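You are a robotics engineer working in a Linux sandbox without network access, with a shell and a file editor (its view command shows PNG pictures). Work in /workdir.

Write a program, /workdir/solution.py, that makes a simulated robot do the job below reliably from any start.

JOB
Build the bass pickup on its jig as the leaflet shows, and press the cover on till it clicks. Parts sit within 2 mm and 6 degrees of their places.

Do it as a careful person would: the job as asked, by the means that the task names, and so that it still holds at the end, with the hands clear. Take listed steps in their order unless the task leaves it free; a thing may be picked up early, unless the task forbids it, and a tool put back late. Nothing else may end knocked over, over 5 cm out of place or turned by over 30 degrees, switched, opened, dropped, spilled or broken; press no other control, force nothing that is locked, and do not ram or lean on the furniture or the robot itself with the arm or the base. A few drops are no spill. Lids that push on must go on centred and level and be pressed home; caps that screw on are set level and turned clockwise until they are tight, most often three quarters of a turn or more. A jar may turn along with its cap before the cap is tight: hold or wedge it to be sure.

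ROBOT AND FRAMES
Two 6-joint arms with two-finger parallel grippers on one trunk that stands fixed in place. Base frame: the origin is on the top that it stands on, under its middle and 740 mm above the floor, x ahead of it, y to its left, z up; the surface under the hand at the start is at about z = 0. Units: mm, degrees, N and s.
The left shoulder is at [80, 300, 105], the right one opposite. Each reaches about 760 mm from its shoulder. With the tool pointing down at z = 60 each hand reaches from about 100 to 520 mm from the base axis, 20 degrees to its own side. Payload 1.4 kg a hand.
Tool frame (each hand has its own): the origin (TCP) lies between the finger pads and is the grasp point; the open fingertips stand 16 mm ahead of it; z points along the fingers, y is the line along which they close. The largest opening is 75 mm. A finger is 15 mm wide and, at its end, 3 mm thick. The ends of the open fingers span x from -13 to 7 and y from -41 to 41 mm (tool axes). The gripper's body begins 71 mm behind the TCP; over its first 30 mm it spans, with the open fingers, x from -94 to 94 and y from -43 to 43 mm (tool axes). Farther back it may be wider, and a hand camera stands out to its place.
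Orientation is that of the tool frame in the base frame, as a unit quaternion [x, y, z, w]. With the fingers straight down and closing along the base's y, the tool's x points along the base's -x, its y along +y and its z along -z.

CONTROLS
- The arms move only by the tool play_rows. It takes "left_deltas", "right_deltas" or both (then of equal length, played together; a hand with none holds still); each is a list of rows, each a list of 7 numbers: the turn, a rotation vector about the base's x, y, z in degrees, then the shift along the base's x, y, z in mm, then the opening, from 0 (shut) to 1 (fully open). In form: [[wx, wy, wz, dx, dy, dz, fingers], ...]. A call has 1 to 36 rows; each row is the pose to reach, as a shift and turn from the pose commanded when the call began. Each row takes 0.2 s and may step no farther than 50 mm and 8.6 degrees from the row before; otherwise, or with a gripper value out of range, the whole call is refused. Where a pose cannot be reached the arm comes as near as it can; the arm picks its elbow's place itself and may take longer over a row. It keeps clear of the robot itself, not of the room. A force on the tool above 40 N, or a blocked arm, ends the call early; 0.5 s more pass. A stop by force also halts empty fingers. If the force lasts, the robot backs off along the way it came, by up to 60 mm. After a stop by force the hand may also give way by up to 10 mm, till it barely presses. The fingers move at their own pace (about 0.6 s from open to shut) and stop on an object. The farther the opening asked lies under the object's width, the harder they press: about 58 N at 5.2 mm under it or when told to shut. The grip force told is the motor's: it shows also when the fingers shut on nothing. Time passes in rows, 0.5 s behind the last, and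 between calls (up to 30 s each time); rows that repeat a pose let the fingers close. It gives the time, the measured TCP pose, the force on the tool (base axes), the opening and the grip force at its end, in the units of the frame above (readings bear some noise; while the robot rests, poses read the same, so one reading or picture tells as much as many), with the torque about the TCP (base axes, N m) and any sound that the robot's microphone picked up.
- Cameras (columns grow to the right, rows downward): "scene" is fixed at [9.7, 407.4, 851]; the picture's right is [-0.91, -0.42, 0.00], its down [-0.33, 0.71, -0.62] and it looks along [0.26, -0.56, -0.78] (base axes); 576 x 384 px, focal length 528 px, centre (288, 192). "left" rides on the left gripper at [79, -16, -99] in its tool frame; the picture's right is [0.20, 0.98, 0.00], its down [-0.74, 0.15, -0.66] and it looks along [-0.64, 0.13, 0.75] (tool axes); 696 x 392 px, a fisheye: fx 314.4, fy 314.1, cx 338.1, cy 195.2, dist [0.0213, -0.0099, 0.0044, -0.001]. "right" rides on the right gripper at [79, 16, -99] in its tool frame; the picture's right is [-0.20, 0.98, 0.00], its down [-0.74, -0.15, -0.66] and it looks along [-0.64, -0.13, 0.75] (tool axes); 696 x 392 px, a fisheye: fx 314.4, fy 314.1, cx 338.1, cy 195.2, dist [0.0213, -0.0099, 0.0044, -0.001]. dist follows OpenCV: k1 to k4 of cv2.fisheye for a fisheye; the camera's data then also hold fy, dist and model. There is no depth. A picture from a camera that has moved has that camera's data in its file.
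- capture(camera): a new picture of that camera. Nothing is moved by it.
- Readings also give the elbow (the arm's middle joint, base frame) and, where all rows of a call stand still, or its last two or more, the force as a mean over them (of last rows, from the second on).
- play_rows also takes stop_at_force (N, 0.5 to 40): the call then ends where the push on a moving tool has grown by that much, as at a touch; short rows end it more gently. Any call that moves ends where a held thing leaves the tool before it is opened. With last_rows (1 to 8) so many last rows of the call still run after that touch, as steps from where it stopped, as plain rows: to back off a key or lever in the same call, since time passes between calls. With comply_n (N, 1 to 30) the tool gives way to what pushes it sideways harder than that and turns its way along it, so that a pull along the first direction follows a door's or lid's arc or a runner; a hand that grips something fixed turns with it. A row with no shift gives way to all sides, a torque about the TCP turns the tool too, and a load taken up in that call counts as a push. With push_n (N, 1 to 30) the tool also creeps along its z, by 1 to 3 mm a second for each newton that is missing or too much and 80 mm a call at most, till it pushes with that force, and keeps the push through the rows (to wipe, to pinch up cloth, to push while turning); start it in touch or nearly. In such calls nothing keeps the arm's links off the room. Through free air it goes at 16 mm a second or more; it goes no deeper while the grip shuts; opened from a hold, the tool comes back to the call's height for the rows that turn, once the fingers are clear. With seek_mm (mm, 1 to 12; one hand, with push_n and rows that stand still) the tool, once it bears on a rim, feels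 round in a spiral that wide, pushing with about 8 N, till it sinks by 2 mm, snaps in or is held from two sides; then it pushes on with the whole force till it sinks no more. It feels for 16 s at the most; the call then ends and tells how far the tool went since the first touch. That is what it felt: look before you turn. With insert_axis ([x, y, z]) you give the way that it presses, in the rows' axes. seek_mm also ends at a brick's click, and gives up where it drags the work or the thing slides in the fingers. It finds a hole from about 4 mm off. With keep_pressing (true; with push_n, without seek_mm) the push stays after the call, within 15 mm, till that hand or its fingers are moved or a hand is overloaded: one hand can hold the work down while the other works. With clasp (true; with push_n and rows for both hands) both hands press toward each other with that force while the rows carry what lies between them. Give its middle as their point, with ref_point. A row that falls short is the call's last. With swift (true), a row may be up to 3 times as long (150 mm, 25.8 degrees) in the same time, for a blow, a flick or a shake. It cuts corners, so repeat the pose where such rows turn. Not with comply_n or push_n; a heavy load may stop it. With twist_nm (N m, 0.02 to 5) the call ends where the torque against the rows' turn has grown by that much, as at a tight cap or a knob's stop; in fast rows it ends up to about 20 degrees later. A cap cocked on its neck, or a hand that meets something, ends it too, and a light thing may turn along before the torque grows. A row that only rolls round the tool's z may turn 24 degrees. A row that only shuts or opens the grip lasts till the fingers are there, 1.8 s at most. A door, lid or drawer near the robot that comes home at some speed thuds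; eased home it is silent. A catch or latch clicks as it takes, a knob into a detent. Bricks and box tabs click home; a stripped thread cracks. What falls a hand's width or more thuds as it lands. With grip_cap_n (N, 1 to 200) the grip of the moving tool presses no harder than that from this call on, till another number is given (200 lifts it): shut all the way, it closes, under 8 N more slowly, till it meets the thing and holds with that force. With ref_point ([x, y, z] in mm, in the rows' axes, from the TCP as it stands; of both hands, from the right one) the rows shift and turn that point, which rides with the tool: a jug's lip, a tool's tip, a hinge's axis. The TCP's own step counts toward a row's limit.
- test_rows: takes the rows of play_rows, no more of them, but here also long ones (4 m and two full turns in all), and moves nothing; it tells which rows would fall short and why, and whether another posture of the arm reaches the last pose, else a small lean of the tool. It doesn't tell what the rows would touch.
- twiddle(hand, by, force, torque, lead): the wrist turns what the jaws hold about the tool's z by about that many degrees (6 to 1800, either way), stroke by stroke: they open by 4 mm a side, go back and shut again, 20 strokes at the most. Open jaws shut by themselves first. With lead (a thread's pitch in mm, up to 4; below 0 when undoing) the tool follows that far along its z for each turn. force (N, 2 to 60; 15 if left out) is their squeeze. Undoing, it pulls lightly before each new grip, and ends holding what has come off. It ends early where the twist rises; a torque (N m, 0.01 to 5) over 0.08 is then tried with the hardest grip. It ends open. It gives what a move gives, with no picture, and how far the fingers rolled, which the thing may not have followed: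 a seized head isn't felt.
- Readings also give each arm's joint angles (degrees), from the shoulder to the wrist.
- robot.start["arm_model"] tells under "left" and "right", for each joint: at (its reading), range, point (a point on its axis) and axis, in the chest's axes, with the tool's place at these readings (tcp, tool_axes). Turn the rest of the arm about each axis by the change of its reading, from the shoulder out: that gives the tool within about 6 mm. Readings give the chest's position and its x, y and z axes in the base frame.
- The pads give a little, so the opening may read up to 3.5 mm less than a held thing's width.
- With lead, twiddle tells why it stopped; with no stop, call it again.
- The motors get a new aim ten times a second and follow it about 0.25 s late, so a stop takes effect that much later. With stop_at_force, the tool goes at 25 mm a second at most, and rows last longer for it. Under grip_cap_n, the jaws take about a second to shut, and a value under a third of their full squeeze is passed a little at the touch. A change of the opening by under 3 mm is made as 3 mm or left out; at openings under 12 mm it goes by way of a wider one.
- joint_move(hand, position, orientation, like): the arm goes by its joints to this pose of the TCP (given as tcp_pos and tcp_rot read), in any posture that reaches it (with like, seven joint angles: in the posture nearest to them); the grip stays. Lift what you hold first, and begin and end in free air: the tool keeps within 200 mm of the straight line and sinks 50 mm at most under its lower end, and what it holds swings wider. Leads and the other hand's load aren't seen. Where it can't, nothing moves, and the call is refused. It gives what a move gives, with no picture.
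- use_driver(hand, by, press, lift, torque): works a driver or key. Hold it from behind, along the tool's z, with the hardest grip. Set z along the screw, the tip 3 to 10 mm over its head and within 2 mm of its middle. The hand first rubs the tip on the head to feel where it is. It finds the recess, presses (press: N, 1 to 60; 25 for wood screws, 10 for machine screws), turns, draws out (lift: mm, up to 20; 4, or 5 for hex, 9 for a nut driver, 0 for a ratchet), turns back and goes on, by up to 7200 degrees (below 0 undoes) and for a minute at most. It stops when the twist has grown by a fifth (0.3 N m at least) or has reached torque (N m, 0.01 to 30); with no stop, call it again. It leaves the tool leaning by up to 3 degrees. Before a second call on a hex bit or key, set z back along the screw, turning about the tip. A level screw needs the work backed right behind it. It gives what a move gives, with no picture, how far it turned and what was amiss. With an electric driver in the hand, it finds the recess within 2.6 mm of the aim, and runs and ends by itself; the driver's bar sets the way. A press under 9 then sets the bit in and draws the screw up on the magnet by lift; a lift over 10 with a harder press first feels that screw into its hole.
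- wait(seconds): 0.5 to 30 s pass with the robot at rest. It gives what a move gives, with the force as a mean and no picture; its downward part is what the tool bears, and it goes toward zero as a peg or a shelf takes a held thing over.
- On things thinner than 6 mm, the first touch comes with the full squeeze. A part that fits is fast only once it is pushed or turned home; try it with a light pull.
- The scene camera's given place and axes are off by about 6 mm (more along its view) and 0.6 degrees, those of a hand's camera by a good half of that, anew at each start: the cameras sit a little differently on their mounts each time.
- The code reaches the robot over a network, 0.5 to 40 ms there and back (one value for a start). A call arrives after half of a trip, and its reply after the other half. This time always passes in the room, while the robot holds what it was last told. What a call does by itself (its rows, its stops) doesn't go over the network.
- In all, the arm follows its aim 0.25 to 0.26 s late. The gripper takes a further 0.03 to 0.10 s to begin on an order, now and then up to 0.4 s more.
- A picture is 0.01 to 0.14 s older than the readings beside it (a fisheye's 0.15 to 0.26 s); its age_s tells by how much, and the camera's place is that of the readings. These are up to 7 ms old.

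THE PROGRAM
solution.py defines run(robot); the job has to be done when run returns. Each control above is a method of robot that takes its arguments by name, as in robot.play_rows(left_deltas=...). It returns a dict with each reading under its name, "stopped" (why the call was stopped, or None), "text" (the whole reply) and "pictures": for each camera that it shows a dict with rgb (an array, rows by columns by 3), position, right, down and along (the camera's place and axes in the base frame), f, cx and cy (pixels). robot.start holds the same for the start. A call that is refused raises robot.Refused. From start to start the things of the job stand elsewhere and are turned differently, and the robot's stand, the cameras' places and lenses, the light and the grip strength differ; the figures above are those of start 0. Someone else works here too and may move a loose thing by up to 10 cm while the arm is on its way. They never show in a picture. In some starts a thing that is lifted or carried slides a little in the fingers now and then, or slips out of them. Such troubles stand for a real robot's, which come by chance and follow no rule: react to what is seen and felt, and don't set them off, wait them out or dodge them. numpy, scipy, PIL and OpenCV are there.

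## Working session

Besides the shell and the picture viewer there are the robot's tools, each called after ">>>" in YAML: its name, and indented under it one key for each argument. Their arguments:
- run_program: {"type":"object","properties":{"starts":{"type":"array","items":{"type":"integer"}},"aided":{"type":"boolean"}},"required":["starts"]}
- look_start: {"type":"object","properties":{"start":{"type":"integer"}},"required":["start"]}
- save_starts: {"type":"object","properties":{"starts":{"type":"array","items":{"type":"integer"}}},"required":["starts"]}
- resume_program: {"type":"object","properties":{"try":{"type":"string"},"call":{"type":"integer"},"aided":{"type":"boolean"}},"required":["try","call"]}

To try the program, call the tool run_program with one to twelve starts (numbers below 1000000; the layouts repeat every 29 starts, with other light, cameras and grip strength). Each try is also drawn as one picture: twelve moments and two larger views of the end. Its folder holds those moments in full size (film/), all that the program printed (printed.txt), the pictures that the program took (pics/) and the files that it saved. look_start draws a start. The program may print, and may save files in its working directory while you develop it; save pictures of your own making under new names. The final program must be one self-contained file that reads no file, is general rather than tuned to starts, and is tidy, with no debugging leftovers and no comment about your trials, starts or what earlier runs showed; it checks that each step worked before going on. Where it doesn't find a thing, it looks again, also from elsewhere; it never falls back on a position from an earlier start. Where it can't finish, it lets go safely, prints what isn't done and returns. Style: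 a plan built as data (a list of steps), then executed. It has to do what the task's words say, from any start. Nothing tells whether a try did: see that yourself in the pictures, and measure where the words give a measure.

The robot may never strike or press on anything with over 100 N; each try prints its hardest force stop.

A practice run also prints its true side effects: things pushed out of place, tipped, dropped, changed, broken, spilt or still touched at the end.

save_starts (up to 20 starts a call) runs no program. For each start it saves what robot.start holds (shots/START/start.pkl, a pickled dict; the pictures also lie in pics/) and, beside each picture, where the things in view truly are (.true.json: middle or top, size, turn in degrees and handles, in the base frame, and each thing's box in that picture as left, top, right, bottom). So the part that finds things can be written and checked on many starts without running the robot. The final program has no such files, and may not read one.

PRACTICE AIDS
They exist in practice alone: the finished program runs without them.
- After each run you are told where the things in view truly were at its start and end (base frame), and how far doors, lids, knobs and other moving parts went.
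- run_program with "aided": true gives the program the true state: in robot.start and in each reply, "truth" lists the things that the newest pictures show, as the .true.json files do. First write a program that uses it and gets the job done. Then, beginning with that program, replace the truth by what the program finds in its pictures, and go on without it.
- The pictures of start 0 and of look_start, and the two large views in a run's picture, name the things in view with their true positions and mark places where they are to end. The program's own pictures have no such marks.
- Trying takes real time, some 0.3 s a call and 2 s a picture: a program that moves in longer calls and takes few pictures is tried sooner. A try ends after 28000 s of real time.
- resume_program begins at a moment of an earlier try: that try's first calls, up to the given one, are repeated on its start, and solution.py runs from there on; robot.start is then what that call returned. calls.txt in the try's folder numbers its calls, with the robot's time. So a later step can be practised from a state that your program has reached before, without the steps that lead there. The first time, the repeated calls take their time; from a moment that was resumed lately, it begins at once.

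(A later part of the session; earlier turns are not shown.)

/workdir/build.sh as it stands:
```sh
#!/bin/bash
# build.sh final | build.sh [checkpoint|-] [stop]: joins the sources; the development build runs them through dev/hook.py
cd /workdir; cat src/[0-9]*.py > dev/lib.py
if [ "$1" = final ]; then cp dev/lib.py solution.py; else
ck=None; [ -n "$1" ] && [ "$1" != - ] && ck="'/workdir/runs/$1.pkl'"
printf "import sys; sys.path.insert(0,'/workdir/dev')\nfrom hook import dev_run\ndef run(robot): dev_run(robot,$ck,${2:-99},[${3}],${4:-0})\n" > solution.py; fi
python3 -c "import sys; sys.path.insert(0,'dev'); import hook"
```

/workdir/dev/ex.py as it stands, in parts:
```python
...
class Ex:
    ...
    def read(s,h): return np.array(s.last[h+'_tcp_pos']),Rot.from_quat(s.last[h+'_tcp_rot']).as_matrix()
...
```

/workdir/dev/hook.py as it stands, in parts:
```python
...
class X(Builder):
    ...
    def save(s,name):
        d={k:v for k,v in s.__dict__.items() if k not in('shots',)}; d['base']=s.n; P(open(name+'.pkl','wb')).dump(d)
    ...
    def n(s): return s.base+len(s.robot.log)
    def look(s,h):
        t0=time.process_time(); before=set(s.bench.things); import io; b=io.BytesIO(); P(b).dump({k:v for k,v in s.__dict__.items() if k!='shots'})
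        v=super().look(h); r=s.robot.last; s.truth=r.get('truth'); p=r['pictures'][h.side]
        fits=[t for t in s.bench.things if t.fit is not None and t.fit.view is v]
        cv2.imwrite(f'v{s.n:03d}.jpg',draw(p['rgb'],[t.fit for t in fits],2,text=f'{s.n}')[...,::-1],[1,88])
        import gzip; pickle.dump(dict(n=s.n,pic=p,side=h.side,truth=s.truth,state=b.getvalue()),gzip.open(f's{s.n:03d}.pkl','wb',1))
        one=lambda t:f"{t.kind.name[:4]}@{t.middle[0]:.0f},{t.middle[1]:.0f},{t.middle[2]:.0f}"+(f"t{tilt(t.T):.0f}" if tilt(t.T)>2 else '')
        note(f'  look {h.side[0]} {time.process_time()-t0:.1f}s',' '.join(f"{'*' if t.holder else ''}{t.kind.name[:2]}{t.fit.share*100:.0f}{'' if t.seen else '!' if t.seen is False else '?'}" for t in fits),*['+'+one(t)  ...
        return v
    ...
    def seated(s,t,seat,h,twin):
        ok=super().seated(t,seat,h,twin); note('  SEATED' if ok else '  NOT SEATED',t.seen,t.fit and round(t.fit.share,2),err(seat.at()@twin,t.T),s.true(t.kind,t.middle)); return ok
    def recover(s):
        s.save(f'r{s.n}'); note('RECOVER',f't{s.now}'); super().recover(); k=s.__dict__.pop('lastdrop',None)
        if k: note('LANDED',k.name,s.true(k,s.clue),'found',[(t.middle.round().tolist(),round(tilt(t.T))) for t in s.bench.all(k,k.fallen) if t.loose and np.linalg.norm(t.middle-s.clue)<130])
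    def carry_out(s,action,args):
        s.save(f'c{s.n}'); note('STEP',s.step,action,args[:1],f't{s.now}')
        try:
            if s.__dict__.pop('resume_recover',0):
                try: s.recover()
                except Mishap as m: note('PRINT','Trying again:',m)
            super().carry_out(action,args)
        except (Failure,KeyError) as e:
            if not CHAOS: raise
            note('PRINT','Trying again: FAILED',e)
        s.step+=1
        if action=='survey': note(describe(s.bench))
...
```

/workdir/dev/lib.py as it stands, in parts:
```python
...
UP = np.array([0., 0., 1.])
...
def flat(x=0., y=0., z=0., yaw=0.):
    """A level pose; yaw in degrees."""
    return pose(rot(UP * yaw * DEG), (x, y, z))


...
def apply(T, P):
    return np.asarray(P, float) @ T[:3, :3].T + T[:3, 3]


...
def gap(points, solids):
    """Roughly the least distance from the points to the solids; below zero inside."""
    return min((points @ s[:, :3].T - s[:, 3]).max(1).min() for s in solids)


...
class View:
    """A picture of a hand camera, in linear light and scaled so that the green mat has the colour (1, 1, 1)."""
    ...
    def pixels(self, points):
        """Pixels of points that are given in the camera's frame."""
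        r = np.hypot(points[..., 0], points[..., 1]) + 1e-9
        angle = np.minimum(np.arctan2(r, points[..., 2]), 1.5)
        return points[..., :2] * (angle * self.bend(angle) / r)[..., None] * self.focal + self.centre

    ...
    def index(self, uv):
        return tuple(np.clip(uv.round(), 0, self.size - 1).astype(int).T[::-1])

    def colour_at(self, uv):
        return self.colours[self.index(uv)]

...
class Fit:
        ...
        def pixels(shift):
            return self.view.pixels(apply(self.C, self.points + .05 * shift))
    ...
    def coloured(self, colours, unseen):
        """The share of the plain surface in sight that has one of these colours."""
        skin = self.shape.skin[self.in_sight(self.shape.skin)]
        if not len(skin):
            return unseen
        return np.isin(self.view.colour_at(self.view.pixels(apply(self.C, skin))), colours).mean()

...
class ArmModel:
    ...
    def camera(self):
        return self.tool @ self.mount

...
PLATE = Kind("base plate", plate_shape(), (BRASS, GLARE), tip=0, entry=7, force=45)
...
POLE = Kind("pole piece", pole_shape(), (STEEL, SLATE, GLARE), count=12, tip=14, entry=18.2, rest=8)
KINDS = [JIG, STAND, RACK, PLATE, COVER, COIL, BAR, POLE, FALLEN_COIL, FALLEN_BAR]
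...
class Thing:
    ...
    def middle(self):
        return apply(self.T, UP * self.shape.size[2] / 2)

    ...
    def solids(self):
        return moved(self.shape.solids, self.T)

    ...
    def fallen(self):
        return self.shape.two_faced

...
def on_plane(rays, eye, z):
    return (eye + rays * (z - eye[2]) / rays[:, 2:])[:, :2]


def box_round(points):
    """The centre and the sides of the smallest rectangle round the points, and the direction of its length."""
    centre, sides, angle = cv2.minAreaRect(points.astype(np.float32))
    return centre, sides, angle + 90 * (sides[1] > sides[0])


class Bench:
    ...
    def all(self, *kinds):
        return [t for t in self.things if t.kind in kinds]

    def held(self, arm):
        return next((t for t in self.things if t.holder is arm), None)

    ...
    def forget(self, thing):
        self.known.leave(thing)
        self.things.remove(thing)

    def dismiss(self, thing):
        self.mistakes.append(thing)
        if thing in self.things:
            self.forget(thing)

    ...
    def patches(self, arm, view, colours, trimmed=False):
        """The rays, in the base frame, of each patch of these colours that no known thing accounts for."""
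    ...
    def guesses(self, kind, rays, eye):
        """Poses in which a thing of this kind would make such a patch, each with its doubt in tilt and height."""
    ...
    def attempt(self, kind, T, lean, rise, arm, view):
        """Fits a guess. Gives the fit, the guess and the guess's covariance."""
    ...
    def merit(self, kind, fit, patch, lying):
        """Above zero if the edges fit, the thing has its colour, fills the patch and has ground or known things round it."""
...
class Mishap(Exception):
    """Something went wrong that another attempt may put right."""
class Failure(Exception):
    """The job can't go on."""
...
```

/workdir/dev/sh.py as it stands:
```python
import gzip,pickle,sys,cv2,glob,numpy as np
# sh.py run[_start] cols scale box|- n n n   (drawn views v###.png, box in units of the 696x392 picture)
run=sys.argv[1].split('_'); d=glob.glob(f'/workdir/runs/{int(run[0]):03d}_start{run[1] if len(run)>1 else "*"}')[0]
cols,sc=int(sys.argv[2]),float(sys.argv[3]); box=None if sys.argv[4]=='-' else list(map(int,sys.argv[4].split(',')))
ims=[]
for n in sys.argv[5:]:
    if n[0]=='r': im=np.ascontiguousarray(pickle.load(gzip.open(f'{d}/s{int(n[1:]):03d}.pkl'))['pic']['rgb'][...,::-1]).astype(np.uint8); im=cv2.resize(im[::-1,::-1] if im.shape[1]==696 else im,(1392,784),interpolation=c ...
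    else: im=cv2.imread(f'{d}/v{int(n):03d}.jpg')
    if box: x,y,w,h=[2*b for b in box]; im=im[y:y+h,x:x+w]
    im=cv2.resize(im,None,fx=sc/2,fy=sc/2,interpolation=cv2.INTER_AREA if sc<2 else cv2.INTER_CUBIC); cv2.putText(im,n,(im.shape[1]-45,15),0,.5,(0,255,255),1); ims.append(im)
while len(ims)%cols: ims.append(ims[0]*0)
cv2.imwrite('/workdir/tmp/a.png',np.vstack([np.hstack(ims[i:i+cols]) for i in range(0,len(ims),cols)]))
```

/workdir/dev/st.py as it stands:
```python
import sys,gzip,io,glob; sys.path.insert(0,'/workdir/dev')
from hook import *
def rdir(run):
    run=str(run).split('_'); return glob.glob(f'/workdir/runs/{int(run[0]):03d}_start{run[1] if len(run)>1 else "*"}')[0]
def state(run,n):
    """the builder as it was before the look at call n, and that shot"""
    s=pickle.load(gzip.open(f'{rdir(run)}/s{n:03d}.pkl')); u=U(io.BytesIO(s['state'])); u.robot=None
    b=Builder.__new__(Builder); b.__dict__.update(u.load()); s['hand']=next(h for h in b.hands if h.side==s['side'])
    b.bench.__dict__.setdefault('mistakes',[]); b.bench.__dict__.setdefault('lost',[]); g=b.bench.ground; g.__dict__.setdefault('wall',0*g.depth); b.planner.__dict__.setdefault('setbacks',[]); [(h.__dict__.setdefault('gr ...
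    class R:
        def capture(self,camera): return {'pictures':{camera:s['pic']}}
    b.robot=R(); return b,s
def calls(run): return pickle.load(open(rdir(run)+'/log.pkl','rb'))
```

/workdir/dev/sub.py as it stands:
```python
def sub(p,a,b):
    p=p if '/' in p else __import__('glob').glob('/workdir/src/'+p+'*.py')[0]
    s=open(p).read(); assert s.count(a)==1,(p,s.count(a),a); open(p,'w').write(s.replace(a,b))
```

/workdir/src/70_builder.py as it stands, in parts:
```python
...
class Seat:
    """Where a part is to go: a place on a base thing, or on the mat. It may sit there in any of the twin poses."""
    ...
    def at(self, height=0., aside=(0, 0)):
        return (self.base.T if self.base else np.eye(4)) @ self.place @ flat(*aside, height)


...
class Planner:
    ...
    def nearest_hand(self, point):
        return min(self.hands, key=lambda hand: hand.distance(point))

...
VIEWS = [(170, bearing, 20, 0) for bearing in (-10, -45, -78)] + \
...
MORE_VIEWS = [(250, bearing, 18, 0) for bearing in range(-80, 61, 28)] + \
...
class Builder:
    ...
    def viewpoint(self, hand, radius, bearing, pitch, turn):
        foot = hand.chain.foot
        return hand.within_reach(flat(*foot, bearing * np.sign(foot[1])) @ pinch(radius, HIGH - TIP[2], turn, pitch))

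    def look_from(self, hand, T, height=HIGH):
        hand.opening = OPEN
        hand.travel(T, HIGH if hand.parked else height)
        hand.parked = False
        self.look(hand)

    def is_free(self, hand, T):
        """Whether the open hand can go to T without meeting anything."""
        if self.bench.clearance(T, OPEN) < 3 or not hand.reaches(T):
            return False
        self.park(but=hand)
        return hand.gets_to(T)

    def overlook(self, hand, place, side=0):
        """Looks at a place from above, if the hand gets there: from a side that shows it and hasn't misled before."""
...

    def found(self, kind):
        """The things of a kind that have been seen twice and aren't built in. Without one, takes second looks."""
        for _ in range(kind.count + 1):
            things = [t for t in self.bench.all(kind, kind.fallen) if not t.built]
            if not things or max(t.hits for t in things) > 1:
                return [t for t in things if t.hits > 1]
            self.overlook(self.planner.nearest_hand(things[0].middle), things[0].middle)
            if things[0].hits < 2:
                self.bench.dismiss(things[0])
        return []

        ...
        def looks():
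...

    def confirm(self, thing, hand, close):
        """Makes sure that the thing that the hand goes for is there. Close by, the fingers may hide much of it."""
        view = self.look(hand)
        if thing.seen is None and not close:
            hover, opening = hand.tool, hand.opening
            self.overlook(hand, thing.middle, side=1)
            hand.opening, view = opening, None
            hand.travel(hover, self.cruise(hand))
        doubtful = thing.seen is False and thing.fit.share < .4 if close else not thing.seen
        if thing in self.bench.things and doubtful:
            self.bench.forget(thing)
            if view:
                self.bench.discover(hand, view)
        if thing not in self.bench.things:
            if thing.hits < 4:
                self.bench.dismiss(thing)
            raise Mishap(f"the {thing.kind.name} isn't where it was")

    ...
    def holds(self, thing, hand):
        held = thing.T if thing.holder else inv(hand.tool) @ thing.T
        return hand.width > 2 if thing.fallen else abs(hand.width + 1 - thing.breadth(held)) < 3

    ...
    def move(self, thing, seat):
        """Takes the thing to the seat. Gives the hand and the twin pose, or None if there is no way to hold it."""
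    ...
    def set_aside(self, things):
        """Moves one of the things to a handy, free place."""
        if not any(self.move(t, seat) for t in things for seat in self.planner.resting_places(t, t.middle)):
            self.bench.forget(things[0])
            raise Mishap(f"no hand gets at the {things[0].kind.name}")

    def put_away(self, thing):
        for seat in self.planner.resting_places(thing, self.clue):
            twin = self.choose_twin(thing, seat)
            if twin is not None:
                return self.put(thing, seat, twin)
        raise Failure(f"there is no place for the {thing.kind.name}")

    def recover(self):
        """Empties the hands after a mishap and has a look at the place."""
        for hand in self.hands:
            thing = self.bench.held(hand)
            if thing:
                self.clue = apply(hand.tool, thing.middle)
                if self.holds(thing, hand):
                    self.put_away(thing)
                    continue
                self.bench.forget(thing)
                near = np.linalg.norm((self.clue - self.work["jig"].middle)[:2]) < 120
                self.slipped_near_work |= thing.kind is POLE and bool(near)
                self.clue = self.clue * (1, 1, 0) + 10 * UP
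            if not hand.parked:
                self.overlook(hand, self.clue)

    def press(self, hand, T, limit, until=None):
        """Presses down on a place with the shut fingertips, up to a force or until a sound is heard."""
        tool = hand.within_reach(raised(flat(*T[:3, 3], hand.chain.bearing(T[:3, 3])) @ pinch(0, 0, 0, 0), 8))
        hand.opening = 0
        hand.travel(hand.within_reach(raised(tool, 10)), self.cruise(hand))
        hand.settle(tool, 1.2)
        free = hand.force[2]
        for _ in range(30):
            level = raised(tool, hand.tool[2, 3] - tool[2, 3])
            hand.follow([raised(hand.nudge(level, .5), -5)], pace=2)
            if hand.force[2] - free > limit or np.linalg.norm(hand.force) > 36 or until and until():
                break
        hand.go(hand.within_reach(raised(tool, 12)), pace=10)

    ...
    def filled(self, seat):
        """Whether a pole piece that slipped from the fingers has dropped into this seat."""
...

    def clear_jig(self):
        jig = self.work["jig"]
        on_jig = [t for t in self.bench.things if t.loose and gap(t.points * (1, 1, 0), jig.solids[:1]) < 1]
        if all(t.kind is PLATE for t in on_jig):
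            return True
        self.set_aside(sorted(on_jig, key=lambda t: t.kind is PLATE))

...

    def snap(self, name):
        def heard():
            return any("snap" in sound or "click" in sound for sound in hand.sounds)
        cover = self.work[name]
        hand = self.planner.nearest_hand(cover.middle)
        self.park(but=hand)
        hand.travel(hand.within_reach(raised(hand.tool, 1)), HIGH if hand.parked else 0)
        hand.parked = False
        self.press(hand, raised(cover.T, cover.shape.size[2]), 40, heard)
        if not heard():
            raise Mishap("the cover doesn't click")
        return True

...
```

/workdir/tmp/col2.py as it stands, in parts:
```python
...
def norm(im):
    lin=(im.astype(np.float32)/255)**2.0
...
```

```bash
cd /workdir; python3 - <<'E'
import sys; sys.path.insert(0,'dev')
from sub import sub
s=open('src/70_builder.py').read()
a=s.index('    def found(self, kind):'); b=s.index('    def confirm(self')
s=s[:a]+'''    def found(self, kind, besides):
        """The things of a kind that have been seen twice and aren't built in. Without one, takes second looks."""
        for _ in range(kind.count + 1):
            things = [t for t in self.bench.all(kind, kind.fallen) if not t.built and t not in besides]
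            if not things or max(t.hits for t in things) > 1:
                return [t for t in things if t.hits > 1]
            self.overlook(self.planner.nearest_hand(things[0].middle), things[0].middle, side=1)
            if things[0].hits < 2:
                self.bench.dismiss(things[0])
        return []

    def look_round(self, wide):
        """Takes one look after another, first at the clue from several sides."""
        def remoteness(option):
            return np.linalg.norm((apply(option[1], (-50, 0, 0)) - self.clue)[:2]) + 100 * option[0].parked
        for side in (0, 3, 4) if self.clue.any() else ():
            yield self.overlook(self.planner.nearest_hand(self.clue), self.clue, side)
        views = [(hand, self.viewpoint(hand, *view)) for hand in self.hands for view in MORE_VIEWS + VIEWS]
        for hand, T in sorted(views, key=remoteness)[:None if wide else 3]:
            if self.is_free(hand, T):
                yield self.look_from(hand, T)

    def search(self, kind, besides=(), wide=True):
        """Looks round till it has found things of a kind."""
        if things := self.found(kind, besides):
            return things
        if kind not in self.bench.lost and not kind.fixed:
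            self.bench.lost.append(kind)
        for _ in self.look_round(wide):
            if things := self.found(kind, besides):
                return things
        if wide:
            raise Failure(f"no {kind.name} is to be seen")
        return []

'''+s[b:]
a=s.index('    def recover(self):'); b=s.index('    def press(self')
s=s[:a]+'''    def recover(self):
        """Empties the hands after a mishap, has a look at the place and finds what has fallen."""
        for hand in self.hands:
            thing = self.bench.held(hand)
            if thing:
                self.clue = apply(hand.tool, thing.middle)
            if thing and self.holds(thing, hand):
                self.put_away(thing)
            elif thing:
                self.bench.forget(thing)
                kind = next(k for k in KINDS if thing.kind in (k, k.fallen))
                self.clue = self.clue * (1, 1, 0) + 10 * UP
                self.slipped_near_work |= kind is POLE and np.linalg.norm(self.clue - self.work["jig"].middle) < 120
                self.search(kind, self.bench.all(kind, kind.fallen), wide=kind is not POLE)
            elif not hand.parked:
                self.overlook(hand, self.clue)

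'''+s[b:]
a=s.index('    def clear_jig(self):'); b=s.index('    def snap(self')
s=s[:a]+'''    def strays(self):
        """The loose things on the jig; a base plate comes last, as the others may lie on it."""
        jig = self.work["jig"].solids[:1]
        things = [t for t in self.bench.things if t.loose and gap(t.points * (1, 1, 0), jig) < 1]
        return sorted(things, key=lambda t: t.kind is PLATE)

    def clear_jig(self):
        return all(t.kind is PLATE for t in self.strays()) or self.set_aside(self.strays())

    def fit(self, name, kind, base, place):
        seat = Seat(kind, self.work[base], place)
        strays = [t for t in self.strays() if t.hits > 1 and any(t.kind in (k, k.fallen) for k in self.bench.lost)]
        if len(strays) > 1:
            return self.set_aside(strays)
        if kind is POLE and self.slipped_near_work and not strays and self.filled(seat):
            return True
        things = strays or sorted(self.search(kind), key=lambda t: np.linalg.norm(t.middle - seat.at()[:3, 3]))
        for thing in things:
            outcome = thing.kind is kind and not thing.lying and self.move(thing, seat)
            if outcome:
                thing.built = True
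                thing.built = self.seated(thing, seat, *outcome)
                if not thing.built:
                    raise Mishap(f"the {name} doesn't sit right")
                self.work[name] = thing
                return True
        return self.set_aside(things)

'''+s[b:]
open('src/70_builder.py','w').write(s)
s=open('dev/hook.py').read()
s=s.replace("""    def look(s,h):
""","""    def look(s,h):
        if s.n>s.__dict__.get('n0',s.n)+420: raise TimeoutError('step too long')
""")
s=s.replace("""        s.save(f'c{s.n}');""","""        s.n0=s.n; s.save(f'c{s.n}');""")
open('dev/hook.py','w').write(s)
E
./build.sh - 6 3,4,5 0
```

```text
(no output)
```

>>> resume_program:
  try: "022_start12"
  call: 92
  aided: true

```text
start 12: the program ran to its end; ended at 953 s after 744 calls; force stops 0; side effects: none; picture: runs/025_start12/film.png
truly, at the start (base frame, mm): brass base plate middle [249.0, 471.0, 21.0], turned -111.0 degrees; alnico bar middle [358.0, 485.0, 18.0], turned -90.0 degrees; wound coil middle [468.0, 226.0, 6.0], turned -9.0 degrees; wound coil middle [422.0, 328.0, 6.0], turned 114.0 degrees; pole piece middle [214.0, 368.0, 11.0], turned 118.0 degrees; pole piece middle [234.0, 239.0, 11.0], turned -2.0 degrees; pole piece middle [334.0, 406.0, 11.0], turned -11.0 degrees; pole piece middle [427.0, 406.0, 11.0], turned -95.0 degrees; pole piece middle [238.0, 274.0, 11.0], turned 174.0 degrees; pole piece middle [544.0, 67.0, 11.0], turned -88.0 degrees; pole piece middle [459.0, 169.0, 11.0], turned -78.0 degrees; pickup cover middle [441.0, 508.0, 11.0], turned -94.0 degrees; red bass body middle [383.0, -374.0, 32.0], turned -90.0 degrees; bridge bar middle [438.0, -95.0, 5.0], turned -90.0 degrees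; pickup leaflet middle [642.0, 315.0, 133.0], turned -90.0 degrees; brass saddle middle [318.0, -95.0, 8.0], turned -94.0 degrees
truly, at the end (base frame, mm): brass base plate middle [328.0, 300.0, 29.0], turned 90.0 degrees; wound coil middle [313.0, 300.0, 35.0], turned -90.0 degrees; wound coil middle [140.0, 594.0, 6.0], turned -106.0 degrees; pole piece middle [214.0, 368.0, 11.0], turned 118.0 degrees; pole piece middle [234.0, 239.0, 11.0], turned -2.0 degrees; pole piece middle [334.0, 406.0, 11.0], turned -11.0 degrees; pole piece middle [427.0, 406.0, 11.0], turned -95.0 degrees; pole piece middle [238.0, 274.0, 11.0], turned 174.0 degrees; pole piece middle [544.0, 67.0, 11.0], turned -88.0 degrees; pole piece middle [459.0, 169.0, 11.0], turned -78.0 degrees; pickup cover middle [441.0, 508.0, 11.0], turned -94.0 degrees; red bass body middle [383.0, -374.0, 32.0], turned -90.0 degrees; brass saddle middle [258.0, -95.0, 8.0], turned -84.0 degrees; brass saddle middle [318.0, -95.0, 8.0], turned -94.0 degrees; brass saddle middle [258.0, -35.0, 8.0], turned -99.0 degrees
024_start12/c92.pkl
CRASH TimeoutError('step too long')
```

>>> run_program:
  starts: [24,27,28,4]
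  aided: true

```text
start 24: the program ran to its end; ended at 450 s after 361 calls; force stops 0; side effects: none; picture: runs/026_start24/film.png
truly, at the start (base frame, mm): brass base plate middle [274.0, 224.0, 12.0], turned 146.0 degrees; alnico bar middle [358.0, 135.0, 18.0], turned -90.0 degrees; wound coil middle [426.0, -215.0, 6.0], turned 178.0 degrees; wound coil middle [459.0, -10.0, 6.0], turned -126.0 degrees; pole piece middle [335.0, -162.0, 11.0], turned -179.0 degrees; pole piece middle [308.0, -347.0, 11.0], turned 104.0 degrees; pole piece middle [356.0, -95.0, 20.0], turned 61.0 degrees; pole piece middle [401.0, -131.0, 11.0], turned 64.0 degrees; pole piece middle [401.0, 38.0, 11.0], turned -146.0 degrees; pole piece middle [412.0, -283.0, 11.0], turned 9.0 degrees; pickup cover middle [163.0, 10.0, 11.0], turned -33.0 degrees; knurled post nut middle [398.0, -385.0, 5.0], turned 90.0 degrees; knurled post nut middle [458.0, -385.0, 5.0], turned 90.0 degrees; brass saddle middle [318.0, -385.0, 8.0], turned -79.0 degrees; bridge bar middle [438.0, -445.0, 5.0], turned -90.0 degrees; brass saddle middle [258.0, -385.0, 8.0], turned -99.0 degrees
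truly, at the end (base frame, mm): brass base plate middle [328.0, -50.0, 29.0], turned 90.0 degrees; alnico bar middle [328.0, -51.0, 26.0], turned -90.0 degrees; wound coil middle [343.0, -51.0, 35.0], turned -90.0 degrees; wound coil middle [313.0, -51.0, 35.0], turned -90.0 degrees; pole piece middle [95.0, -19.0, 11.0], turned -122.0 degrees; pole piece middle [335.0, -162.0, 11.0], turned -179.0 degrees; pole piece middle [249.0, -65.0, 11.0], turned 88.0 degrees; pole piece middle [401.0, -131.0, 11.0], turned 64.0 degrees; pole piece middle [401.0, 38.0, 11.0], turned -146.0 degrees; pole piece middle [162.0, -99.0, 11.0], turned 18.0 degrees; pickup cover middle [163.0, 10.0, 11.0], turned -33.0 degrees; pickup leaflet middle [635.0, -37.0, 133.0], turned -90.0 degrees; knurled post nut middle [398.0, -385.0, 5.0], turned 90.0 degrees; brass saddle middle [258.0, -385.0, 8.0], turned -99.0 degrees; knurled post nut middle [458.0, -385.0, 5.0], turned 90.0 degrees; brass saddle middle [318.0, -445.0, 8.0], turned -94.0 degrees
361 The pickup is built and its cover has clicked.

start 27: the program ran to its end; ended at 617 s after 543 calls; force stops 0; side effects: none; picture: runs/026_start27/film.png
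truly, at the start (base frame, mm): brass base plate middle [273.0, 91.0, 24.0], turned -21.0 degrees; alnico bar middle [358.0, 135.0, 18.0], turned -90.0 degrees; wound coil middle [142.0, -105.0, 6.0], turned 158.0 degrees; wound coil middle [469.0, -212.0, 6.0], turned -83.0 degrees; pole piece middle [310.0, -158.0, 11.0], turned 116.0 degrees; pole piece middle [232.0, -27.0, 11.0], turned -86.0 degrees; pole piece middle [354.0, -182.0, 11.0], turned -160.0 degrees; pole piece middle [291.0, -74.0, 20.0], turned -124.0 degrees; pole piece middle [447.0, 27.0, 11.0], turned 143.0 degrees; pole piece middle [155.0, -13.0, 11.0], turned 136.0 degrees; pole piece middle [213.0, -55.0, 11.0], turned 108.0 degrees; pole piece middle [402.0, -145.0, 11.0], turned -81.0 degrees; pickup cover middle [444.0, 232.0, 11.0], turned -149.0 degrees; knurled post nut middle [398.0, -385.0, 5.0], turned 90.0 degrees; knurled post nut middle [458.0, -385.0, 5.0], turned 90.0 degrees; brass saddle middle [318.0, -385.0, 8.0], turned -79.0 degrees
truly, at the end (base frame, mm): brass base plate middle [328.0, -50.0, 29.0], turned -90.0 degrees; alnico bar middle [103.0, 5.0, 3.0], turned -180.0 degrees; wound coil middle [142.0, -105.0, 6.0], turned 158.0 degrees; wound coil middle [469.0, -212.0, 6.0], turned -83.0 degrees; pole piece middle [310.0, -158.0, 11.0], turned 116.0 degrees; pole piece middle [354.0, -182.0, 11.0], turned -160.0 degrees; pole piece middle [247.0, -74.0, 11.0], turned -118.0 degrees; pole piece middle [447.0, 27.0, 11.0], turned 143.0 degrees; pole piece middle [158.0, -28.0, 5.0], turned -169.0 degrees; pole piece middle [213.0, -55.0, 11.0], turned 108.0 degrees; pole piece middle [402.0, -145.0, 11.0], turned -81.0 degrees; pickup cover middle [444.0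, 232.0, 11.0], turned -149.0 degrees; brass saddle middle [258.0, -445.0, 8.0], turned -84.0 degrees; brass saddle middle [258.0, -385.0, 8.0], turned -99.0 degrees; brass saddle middle [318.0, -445.0, 8.0], turned -94.0 degrees; brass saddle middle [318.0, -385.0, 8.0], turned -79.0 degrees
CRASH TimeoutError('step too long')

start 28: the program ran to its end; ended at 432 s after 354 calls; force stops 0; side effects: none; picture: runs/026_start28/film.png
truly, at the start (base frame, mm): brass base plate middle [398.0, 49.0, 15.0], turned -176.0 degrees; alnico bar middle [358.0, 135.0, 18.0], turned -90.0 degrees; wound coil middle [189.0, -129.0, 6.0], turned -34.0 degrees; wound coil middle [198.0, -32.0, 6.0], turned 3.0 degrees; pole piece middle [504.0, -140.0, 11.0], turned -86.0 degrees; pole piece middle [410.0, -149.0, 11.0], turned 25.0 degrees; pole piece middle [443.0, -54.0, 11.0], turned -26.0 degrees; pole piece middle [227.0, -72.0, 11.0], turned 100.0 degrees; pole piece middle [474.0, -197.0, 11.0], turned 97.0 degrees; pole piece middle [400.0, -225.0, 11.0], turned -32.0 degrees; pole piece middle [361.0, -166.0, 11.0], turned -57.0 degrees; pole piece middle [119.0, -139.0, 11.0], turned -56.0 degrees; pickup cover middle [128.0, 83.0, 11.0], turned -98.0 degrees; knurled post nut middle [398.0, -385.0, 5.0], turned 90.0 degrees; knurled post nut middle [458.0, -385.0, 5.0], turned 90.0 degrees; brass saddle middle [318.0, -385.0, 8.0], turned -79.0 degrees
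truly, at the end (base frame, mm): brass base plate middle [328.0, -50.0, 29.0], turned 90.0 degrees; alnico bar middle [328.0, -50.0, 26.0], turned 90.0 degrees; wound coil middle [343.0, -50.0, 35.0], turned 90.0 degrees; wound coil middle [313.0, -50.0, 35.0], turned 90.0 degrees; pole piece middle [504.0, -140.0, 11.0], turned -86.0 degrees; pole piece middle [410.0, -149.0, 11.0], turned 25.0 degrees; pole piece middle [443.0, -54.0, 11.0], turned -26.0 degrees; pole piece middle [227.0, -72.0, 11.0], turned 100.0 degrees; pole piece middle [474.0, -197.0, 11.0], turned 97.0 degrees; pole piece middle [400.0, -225.0, 11.0], turned -32.0 degrees; pole piece middle [361.0, -166.0, 11.0], turned -57.0 degrees; pole piece middle [119.0, -139.0, 11.0], turned -56.0 degrees; pickup cover middle [128.0, 83.0, 11.0], turned -98.0 degrees; pickup leaflet middle [646.0, -44.0, 133.0], turned -88.0 degrees; brass saddle middle [318.0, -385.0, 8.0], turned -79.0 degrees; brass saddle middle [258.0, -385.0, 8.0], turned -99.0 degrees
354 The pickup is built and its cover has clicked.

start 4: the program ran to its end; ended at 747 s after 545 calls; force stops 0; side effects: none; picture: runs/026_start4/film.png
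truly, at the start (base frame, mm): brass base plate middle [435.0, 204.0, 9.0], turned -35.0 degrees; alnico bar middle [358.0, 135.0, 18.0], turned -90.0 degrees; wound coil middle [180.0, -7.0, 6.0], turned 143.0 degrees; wound coil middle [148.0, -92.0, 6.0], turned -21.0 degrees; pole piece middle [300.0, -2.0, 20.0], turned -44.0 degrees; pole piece middle [374.0, -253.0, 11.0], turned -55.0 degrees; pole piece middle [555.0, -262.0, 11.0], turned 10.0 degrees; pole piece middle [479.0, -1.0, 11.0], turned -131.0 degrees; pole piece middle [397.0, -78.0, 11.0], turned -46.0 degrees; pole piece middle [435.0, -175.0, 11.0], turned -7.0 degrees; pole piece middle [225.0, -281.0, 11.0], turned 83.0 degrees; pole piece middle [481.0, -272.0, 11.0], turned 97.0 degrees; pickup cover middle [455.0, 77.0, 11.0], turned 160.0 degrees; knurled post nut middle [398.0, -385.0, 5.0], turned 90.0 degrees; knurled post nut middle [458.0, -385.0, 5.0], turned 90.0 degrees; brass saddle middle [318.0, -385.0, 8.0], turned -79.0 degrees
truly, at the end (base frame, mm): brass base plate middle [328.0, -50.0, 29.0], turned -90.0 degrees; alnico bar middle [328.0, -50.0, 26.0], turned 90.0 degrees; wound coil middle [343.0, -50.0, 35.0], turned 90.0 degrees; wound coil middle [313.0, -50.0, 35.0], turned 90.0 degrees; pole piece middle [247.0, -49.0, 11.0], turned -39.0 degrees; pole piece middle [374.0, -253.0, 11.0], turned -55.0 degrees; pole piece middle [555.0, -262.0, 11.0], turned 10.0 degrees; pole piece middle [479.0, -1.0, 11.0], turned -131.0 degrees; pole piece middle [397.0, -78.0, 11.0], turned -46.0 degrees; pole piece middle [435.0, -175.0, 11.0], turned -7.0 degrees; pole piece middle [225.0, -281.0, 11.0], turned 83.0 degrees; pole piece middle [481.0, -272.0, 11.0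], turned 97.0 degrees; pickup cover middle [455.0, 77.0, 11.0], turned 160.0 degrees; brass saddle middle [258.0, -445.0, 8.0], turned -84.0 degrees; brass saddle middle [258.0, -385.0, 8.0], turned -99.0 degrees; brass saddle middle [318.0, -445.0, 8.0], turned -94.0 degrees
545 The pickup is built and its cover has clicked.
```

```bash
cd /workdir; python3 dev/rep.py 25; python3 dev/rep.py 26
```

```text
025_start12  baL350 !117 {335,459,8,-71,0 f333,464,8,0} baL318~ baL300 <180 left arm stopped held thing left tool; comma> baL298+ coL365 !244 {406,322,9,103,90 f407,329,10,87} faL348t87~ coL417+ faL292t98 <444 fallen coil isn't where it was.> faL326t82~ faL299~ faL301~ faL302~ faL302~ faL300~ faL301~ faL301~ faL301~ faL301~ 836c 845s
026_start24  [38] poL368~ poR356~ [111] baL228 <116 base plate isn't where it was.> baL269+ baL340 !177 {349,59,10,-94,4 f347,59,10,3} baL375+ coR489 !250 {400,-33,6,-107,0 f397,-35,6,0} coR429+ coR369 !317 {408,-164,6,-152,180 f402,-165,6,0} coR368+ DONE 361c 388s
026_start27  [38] poR316~ [71] baL288t21+ baL332 !130 {353,72,11,-73,13 f344,73,16,41} faL364t41 <177 fingers have missed fallen bar.> faL368t11 <204 fallen bar can't be set down as it is held.>~ faL298 <260 fallen bar can't be set down as it is held.>~ faL298t7 <303 fallen bar can't be set down as it is held.>~ faL296t10~ baL285~ baL286~ baL300~ 543c 521s
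026_start28  [38] [38] baL423t6+ baL342 !100 {326,104,8,83,180 f} baL333+ coR303 !168 {320,-48,39,76,7 f324,-47,39,7} faR366t7~ coR217+ coR337 !271 {343,-49,35,90,0 f334,-131,25,88} faR322t88~ coR279+ DONE 354c 402s
026_start4  [38] poR370~ [76] baL369+ baL328 !132 {362,100,16,-114,21 f346,97,15,22} faR489t22~ baL319+ coL335 !235 {266,-47,9,96,90 f} coR212+ faR314t97~ coR300 !353 {313,-50,35,90,0 f423,15,47,44} faR481t44 <367 fallen coil isn't where it was.> <393 no hand gets at fallen coil.> <416 no hand gets at fallen coil.> <432 no hand gets at fallen coil.> faR511t93 <455 fallen coil isn't where it was.> faR339t91~ coL347+ DONE 545c 678s
```

```bash
cd /workdir; grep -v "lower\|TEST" runs/025_start12/dev.txt | awk '$1>=395 && $1<=560' | cut -c1-190
```

```text
401   look l 1.2s po88 po91 po93 po87 po91 ji93 co99 ba86 ba87
401   SEATED True 0.99 [-0.5 -0.2 -0.4 -0.1  0.  -0.1] [([313.0, 300.0, 35.0], -90.0, 0)]
401 STEP 5 fit ('second coil',) t391.6
404   look l 0.7s co100 po100 ra100 ji91 co100 st98 ba71 ba96
407   look l 1.5s po98 po97 po94 po96 po85 ji89 co100 st93 ba86 ba93
410   look l 0.8s co99 po98 po93 po98 ra100 po89 po89 po84 ji97 co100 st100 ba81 ba100
413   look l 0.9s po94 po93 po92 ra100 ji92 co100 st93 ba91 ba96
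416   look l 0.9s co97 po94 po85 ra100 po84 po94 po98 ji94 co100 st100 ba62 ba100
419   look l 1.5s co99 po93 ra100 po75 po91 po89 po87 ji91 co100 st96 ba71 ba100 fa88 +fall@252,136,31t67
422   look l 1.5s ra99 po96 ji93 co100 ba84 ba91 -fall@252,136,31t67
425   look l 1.0s po98 ra100 po88 po93 po96 ji95 co100 st80 ba79 ba93
428   look l 0.9s po98 po98 po83 ji94 co99 st99 ba97 ba90
431   look l 1.3s co100 po87 ra98 po89 po90 po96 po93 ji90 co100 st100 ba71 ba91
434   look l 0.9s co98 po92 po96 po94 ji94 st100 ba97 ba93
437   look l 1.5s co100 po96 ra100 po85 po93 po91 ji94 co100 st98 ba88 ba100 fa80 +fall@178,566,14t99
440   look l 0.7s po96 fa64
442 TAKE fallen coil [178. 567.  13.] t98 left r292 grip [ 0. 16.  6.] [-90.  -0.  -0.] 25.000000000000004
444   look l 1.7s co99 st98 fa83 +fall@388,518,24t39 -fall@178,567,13t98
444 PRINT Trying again: the fallen coil isn't where it was.
444 RECOVER t455.1
447   look l 0.7s po93
450   look l 1.7s co69 po94 po98 ji94 co100 st95 ba80 ba90 -fall@388,518,24t39
453   look l 0.7s po96
456   look l 1.7s po96 po92 ji87 co100 st98 ba67 fa94 +fall@130,620,14t81
459   look l 0.8s fa67
461 TAKE fallen coil [129. 619.  12.] t82 left r326 grip [  0. -16.   6.] [90.  0.  0.] 25.0
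463   look l 1.9s st98 fa86
475   look l 0.3s fa57
478   look l 0.9s st100 *fa89
478   held w 11.8 [-2.1 -0.4  0.3  0.6 -0.2  0.2]
479 PUT fallen coil on [132. 592.]
481   look l 0.6s *fa89
497   look l 2.7s st98 fa100 +fall@139,587,7
500   look l 0.7s fa100
502 TAKE fallen coil [139. 588.   7.] t0 left r299 grip [ 0.  0. 18.] [0. 0. 0.] 32.0
504   look l 1.6s st98 fa99
510   look l 0.4s st100 fa100
513   look l 0.9s st95 *fa91
513   held w 18.5 [ 0.3  0.   0.8 -0.1 -0.1  0. ]
514 PUT fallen coil on [132. 592.]
516   look l 1.3s st94 *fa87
532   look l 2.8s st100 fa99 +fall@132,592,8
535   look l 0.7s fa100
537 TAKE fallen coil [132. 593.   7.] t0 left r301 grip [ 0.  0. 18.] [0. 0. 0.] 32.0
539   look l 1.8s st100 fa100
547   look l 0.5s st100 fa100
550   look l 1.0s st97 *fa93
550   held w 18.6 [ 0.3  0.1  1.1  0.  -0.4 -0. ]
551 PUT fallen coil on [132. 592.]
553   look l 1.2s st96 *fa91
```

```bash
cd /workdir; grep -v "lower\|TEST" runs/026_start27/dev.txt | awk '$1>=128 && $1<=420' | grep -v "look.*[^+-]*$" | cut -c1-170; grep -c TEST runs/026_start27/dev.txt; cat dev/crop.py
```

```text
128 PUT bar on base plate
130 DROP bar 4 7
130 PRINT Trying again: dropped on purpose.
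130 RECOVER t160.5
138 LANDED bar [([353.0, 72.0, 11.0], -73.0, 13)] found [([344.0, 73.0, 16.0], 41)]
163 TAKE fallen bar [344.  73.  16.] t41 left r364 grip [ 0. -4. 18.] [  0. -23. 178.] 32.6157272222207
177 PRINT Trying again: the fingers have missed the fallen bar.
177 RECOVER t216.3
185 TAKE fallen bar [352.  76.  10.] t11 left r368 grip [ 0.  4. 18.] [ -0.  23. 178.] 32.6157272222207
204   held w 18.7 [  0.   -0.8   1.6 -14.9   0.2  -0.1]
204 PRINT Trying again: the fallen bar can't be set down as it is held.
204 RECOVER t245.8
205 PUT fallen bar on [188.  32.]
242 TAKE fallen bar [188.  31.   3.] t3 left r298 grip [ 0.  4. 18.] [ -0.  23. 178.] 32.6157272222207
260   held w 18.5 [ -0.8  -0.5   0.7 -14.5   0.1   0.6]
260 PRINT Trying again: the fallen bar can't be set down as it is held.
260 RECOVER t312.8
261 PUT fallen bar on [188.  32.]
290 TAKE fallen bar [188.  31.   4.] t7 left r298 grip [ 0. -4. 18.] [15.  0.  0.] 32.6157272222207
303   held w 18.5 [ 0.7  0.2  1.7 14.6 -1.6  0.3]
303 PRINT Trying again: the fallen bar can't be set down as it is held.
303 RECOVER t357.1
304 PUT fallen bar on [188.  32.]
336 TAKE fallen bar [187.  33.   4.] t10 left r296 grip [24.  4. 20.] [-15.  15.  -2.] 32.6157272222207
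350   held w 18.5 [ -0.7  -0.6   0.9 -14.6  -2.5   0.9]
351 PUT fallen bar on [92. 16.]
403 TAKE bar [92. 17.  5.] t1 left r285 grip [35. -2. 20.] [ 7. 12.  1.] 25.7
419   held w 18.2 [ 1.1  0.1  0.4  6.9 -0.5  0.3]
420 PUT bar on [92. 16.]
70
# crop.py cols size scale run:n:name[:x,y] ... : the true place of a thing, cut out of pictures (n: first look from there on that shows it)
from st import *
cols,size,sc=int(sys.argv[1]),int(sys.argv[2]),float(sys.argv[3]); ims=[]
for a in sys.argv[4:]:
    run,n,xy=a.split(':'); p=np.array(eval(xy),float); best=None
    for f in sorted(glob.glob(rdir(run)+'/s*.pkl'),key=lambda f:int(f.split('/s')[-1][:-4])):
        m=int(f.split('/s')[-1][:-4])
        if m<int(n): continue
        b,s=state(run,m); h=s['hand']; v=View(s['pic']); c=apply(inv(h.camera),p); uv=v.pixels(c[None])
        if c[2]>0 and np.linalg.norm(c)<260 and v.inside(uv)[0] and not hidden(p[None],h.camera[:3,3],moved(hand_solids(h.width),h.tool),8)[0]: break
    im=cv2.getRectSubPix(np.ascontiguousarray(s['pic']['rgb']).astype(np.uint8),(size,size),tuple(map(float,uv[0])))
    im=cv2.resize(im[::-1,::-1],None,fx=sc,fy=sc,interpolation=cv2.INTER_CUBIC); cv2.putText(im,f'{run}:{m}',(3,14),0,.5,(255,255,0),1); ims.append(im)
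sheet(ims,cols)
```

```bash
cd /workdir; grep -v "lower\|look" runs/026_start27/dev.txt | awk '$1>=204 && $1<=405' | cut -c1-125 | awk '!/TEST/ || (++n%5==1)'; python3 dev/sh.py 25_12 2 0.75 - 497 r500
```

```text
204   held w 18.7 [  0.   -0.8   1.6 -14.9   0.2  -0.1]
204 PRINT Trying again: the fallen bar can't be set down as it is held.
204 RECOVER t245.8
205 PUT fallen bar on [188.  32.]
237   TEST 3 row 2, 3 (row 2: joint 6 at its end (1 is at the shoulder); short by 30.0 mm and 149.0 deg
242 TAKE fallen bar [188.  31.   3.] t3 left r298 grip [ 0.  4. 18.] [ -0.  23. 178.] 32.6157272222207
260   held w 18.5 [ -0.8  -0.5   0.7 -14.5   0.1   0.6]
260 PRINT Trying again: the fallen bar can't be set down as it is held.
260 RECOVER t312.8
261 PUT fallen bar on [188.  32.]
290 TAKE fallen bar [188.  31.   4.] t7 left r298 grip [ 0. -4. 18.] [15.  0.  0.] 32.6157272222207
303   held w 18.5 [ 0.7  0.2  1.7 14.6 -1.6  0.3]
303 PRINT Trying again: the fallen bar can't be set down as it is held.
303 RECOVER t357.1
304 PUT fallen bar on [188.  32.]
331   TEST 4 row 3, 4 (row 3: joint 6 at its end (1 is at the shoulder); short by 21.0 mm and 105.0 deg
336 TAKE fallen bar [187.  33.   4.] t10 left r296 grip [24.  4. 20.] [-15.  15.  -2.] 32.6157272222207
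350   held w 18.5 [ -0.7  -0.6   0.9 -14.6  -2.5   0.9]
351 PUT fallen bar on [92. 16.]
380   TEST 9 row 6, 7, 8, 9 (row 6: joint 6 at its end (1 is at the shoulder); short by 26.0 mm and 155
385   TEST 9 row 6, 7, 8, 9 (row 6: joint 6 at its end (1 is at the shoulder); short by 24.0 mm and 145
390   TEST 9 row 6, 7, 8, 9 (row 6: joint 6 at its end (1 is at the shoulder); short by 23.0 mm and 146
395   TEST 9 row 6, 7, 8, 9 (row 6: joint 6 at its end (1 is at the shoulder); short by 26.0 mm and 153
400   TEST 9 row 6, 7, 8, 9 (row 6: joint 6 at its end (1 is at the shoulder); short by 27.0 mm and 154
403 TAKE bar [92. 17.  5.] t1 left r285 grip [35. -2. 20.] [ 7. 12.  1.] 25.7
```

View /workdir/tmp/a.png

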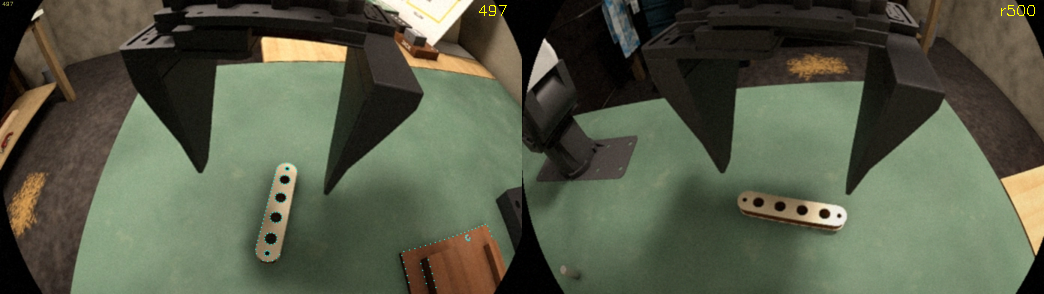

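```bash
cd /workdir/dev; cat st.py; cat > ../tmp/a.py <<'E'
import sys; sys.path.insert(0,'/workdir/dev')
from st import *
b,s=state('25_12',497); h=s['hand']; v=View(s['pic']); B=b.bench if hasattr(b,'bench') else b['bench']
print([t.kind.name for t in B.things], [(t.kind.name,t.middle.round()) for t in B.mistakes])
for rays in B.patches(h,v,COIL.colours):
    print(len(rays), on_plane(rays,h.camera[:3,3],12).mean(0).round(), np.round(box_round(on_plane(rays,h.camera[:3,3],12))[1]))
    for g in B.guesses(COIL,rays,h.camera[:3,3]):
        f,T,_=B.attempt(COIL,*g,h,v); print('  ',f.share,f.exposed,f.coloured(COIL.colours,.5),B.merit(COIL,f,rays@h.camera[:3,:3],False))
p=apply(flat(139,587,0,-100),COIL.shape.skin); uv=v.pixels(apply(inv(h.camera),p)); print(v.colour_at(uv)); print(np.log(v.light[v.index(uv)]).round(2)[::3])
E
python3 ../tmp/a.py
```

```text
import sys,gzip,io,glob; sys.path.insert(0,'/workdir/dev')
from hook import *
def rdir(run):
    run=str(run).split('_'); return glob.glob(f'/workdir/runs/{int(run[0]):03d}_start{run[1] if len(run)>1 else "*"}')[0]
def state(run,n):
    """the builder as it was before the look at call n, and that shot"""
    s=pickle.load(gzip.open(f'{rdir(run)}/s{n:03d}.pkl')); u=U(io.BytesIO(s['state'])); u.robot=None
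    b=Builder.__new__(Builder); b.__dict__.update(u.load()); s['hand']=next(h for h in b.hands if h.side==s['side'])
    b.bench.__dict__.setdefault('mistakes',[]); b.bench.__dict__.setdefault('lost',[]); g=b.bench.ground; g.__dict__.setdefault('wall',0*g.depth); b.planner.__dict__.setdefault('setbacks',[]); [(h.__dict__.setdefault('ground',g),h.__dict__.setdefault('astray',False)) for h in b.hands]
    class R:
        def capture(self,camera): return {'pictures':{camera:s['pic']}}
    b.robot=R(); return b,s
def calls(run): return pickle.load(open(rdir(run)+'/log.pkl','rb'))
['cover', 'pole piece', 'pole piece', 'pole piece', 'rack', 'pole piece', 'pole piece', 'pole piece', 'pole piece', 'jig', 'coil', 'pole piece', 'stand', 'base plate', 'bar'] [('fallen coil', array([252., 136.,  31.])), ('fallen coil', array([178., 567.,  13.])), ('fallen coil', array([388., 518.,  24.]))]
475 [148. 608.] [56. 18.]
[4 4 4 7 4 4 7 4 4 7 7 7 7 7 7]
[[ 0.95  0.43  0.37]
 [ 0.75  0.19  0.14]
 [ 0.53 -0.01 -0.11]
 [ 0.36 -0.26 -0.37]
 [ 0.35 -0.26 -0.37]]
```

```bash
cd /workdir; grep -v "lower\|TEST" runs/026_start4/dev.txt | awk '$1>=353 && $1<=480' | grep "fall\|PRINT" | sed 's/look r [0-9.]*s//; s/\b[a-z][a-z][0-9]\+[?!]\? //g' | cut -c1-120; python3 dev/sh.py 26_4 3 0.5 - 356 359 362 442 452 464 2>&1 | tail -1
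```

```text
353 PRINT Trying again: dropped on purpose.
356    +fall@268,-42,18t71 +fall@407,15,47t44
359    -fall@268,-42,18t71
365 TAKE fallen coil [423.  15.  47.] t44 right r481 grip [-4. 17. 10.] [  18. -103. -135.] 29.508671772416708
367    +fall@343,-66,59t96 -fall@423,15,46t44
367 PRINT Trying again: the fallen coil isn't where it was.
375    +fall@417,16,46t41 -fall@343,-66,59t96
381   look l 1.7s -fall@417,16,46t41
390   look l 1.5s +fall@430,35,26t79
393 PRINT Trying again: no hand gets at the fallen coil.
398   look l 1.7s +fall@430,49,19t38
401   look l 1.9s -fall@430,49,19t38
412   look l 1.6s +fall@435,47,15t53
416 PRINT Trying again: no hand gets at the fallen coil.
428   look l 1.7s +fall@433,48,14t54
432 PRINT Trying again: no hand gets at the fallen coil.
444   look l 1.8s +fall@424,35,27t82
447   look l 1.7s +fall@426,41,19t93 -fall@424,35,27t82
453 TAKE fallen coil [427.  55.  17.] t93 right r511 grip [-4. 15. -3.] [  11. -144.  -83.] 32.89230484541327
455 PRINT Trying again: the fallen coil isn't where it was.
458    +fall@271,-22,21t89
463    +fall@264,-31,12t92 -fall@271,-22,21t89
468 TAKE fallen coil [265. -30.  10.] t91 right r339 grip [  0. -16.   6.] [90.  0.  0.] 25.0
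```

```bash
cd /workdir; python3 dev/sh.py 26_4 2 0.8 - 356 359 412 463 2>&1 | tail -1
```

```text
(no output)
```

View /workdir/tmp/a.png

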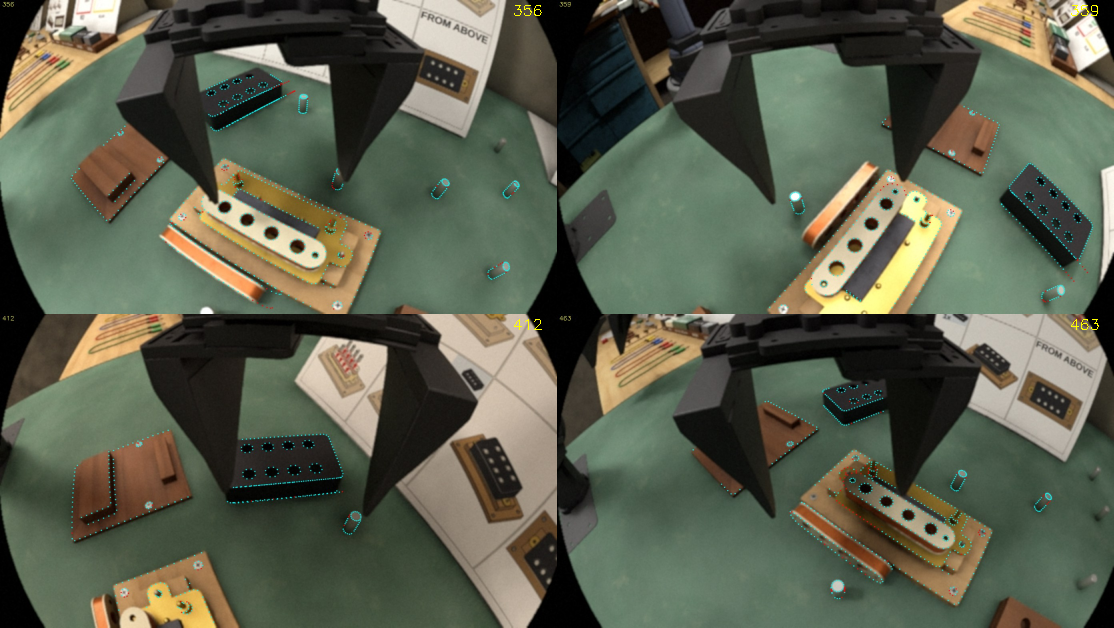

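```bash
cd /workdir; cat tmp/fall.py; grep -h "LANDED" runs/021*/dev.txt runs/02[256]*/dev.txt | grep -c "bar\|coil"
```

```text
import sys; sys.path.insert(0,'dev')
from st import *
from multiprocessing import Pool
C=[('21_12',127,BAR,(371,451,13),35),('21_3',126,BAR,(326,178,14),91),('21_9',198,BAR,(317,133,18),25),('21_28',133,BAR,(329,-25,28),4),('20_12',95,BAR,(370,387,9),41),
('21_24',394,COIL,(434,-35,9),90),('21_26',333,COIL,(258,107,9),90),('21_27',225,COIL,(267,-51,9),90),('21_12',511,COIL,(322,291,35),66),('21_12',893,COVER,(417,434,15),8),('21_28',1663,COVER,(228,9,17),13),('21_27',713,COVER,(332,-48,42),20),('21_26',60,PLATE,(283,110,20),24),('21_24',139,PLATE,(307,63,31),5)]
def one(c):
    run,n0,kind,p,tl=c; ns=sorted(int(f.split('/s')[-1][:-4]) for f in glob.glob(rdir(run)+'/s*.pkl')); out=f'{run} {kind.name} t{tl}: '
    for n in [n for n in ns if n>=n0][:int(sys.argv[1])]:
        b,s=state(run,n); h=s['hand']; v=View(s['pic']); B=b.bench; h.mounts.append(inv(h.read)@v.given); B.review(h,v); B.lost=[kind]
        for t in B.all(kind):
            if t.loose and np.linalg.norm(t.middle-p)<30: B.forget(t)
        old=list(B.things); t0=time.time(); B.discover(h,v); new=[t for t in B.things if t not in old and t.kind is not POLE]
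        vis=v.inside(v.pixels(apply(inv(h.camera),np.array([p],float))))[0] and np.linalg.norm(h.camera[:3,3]-p)<330
        out+=' | '+('' if vis else '~')+' '.join(f"{'F' if t.fallen else ''}{'' if np.linalg.norm(t.middle-p)<25 else 'FALSE'+str(t.middle.round())}z{t.middle[2]-p[2]:+.0f} t{tilt(t.T):.0f} s{t.fit.share:.2f}" for t in new)+f' {time.time()-t0:.0f}s'
    return out
for o in Pool(2).map(one,C): print(o)
51
```

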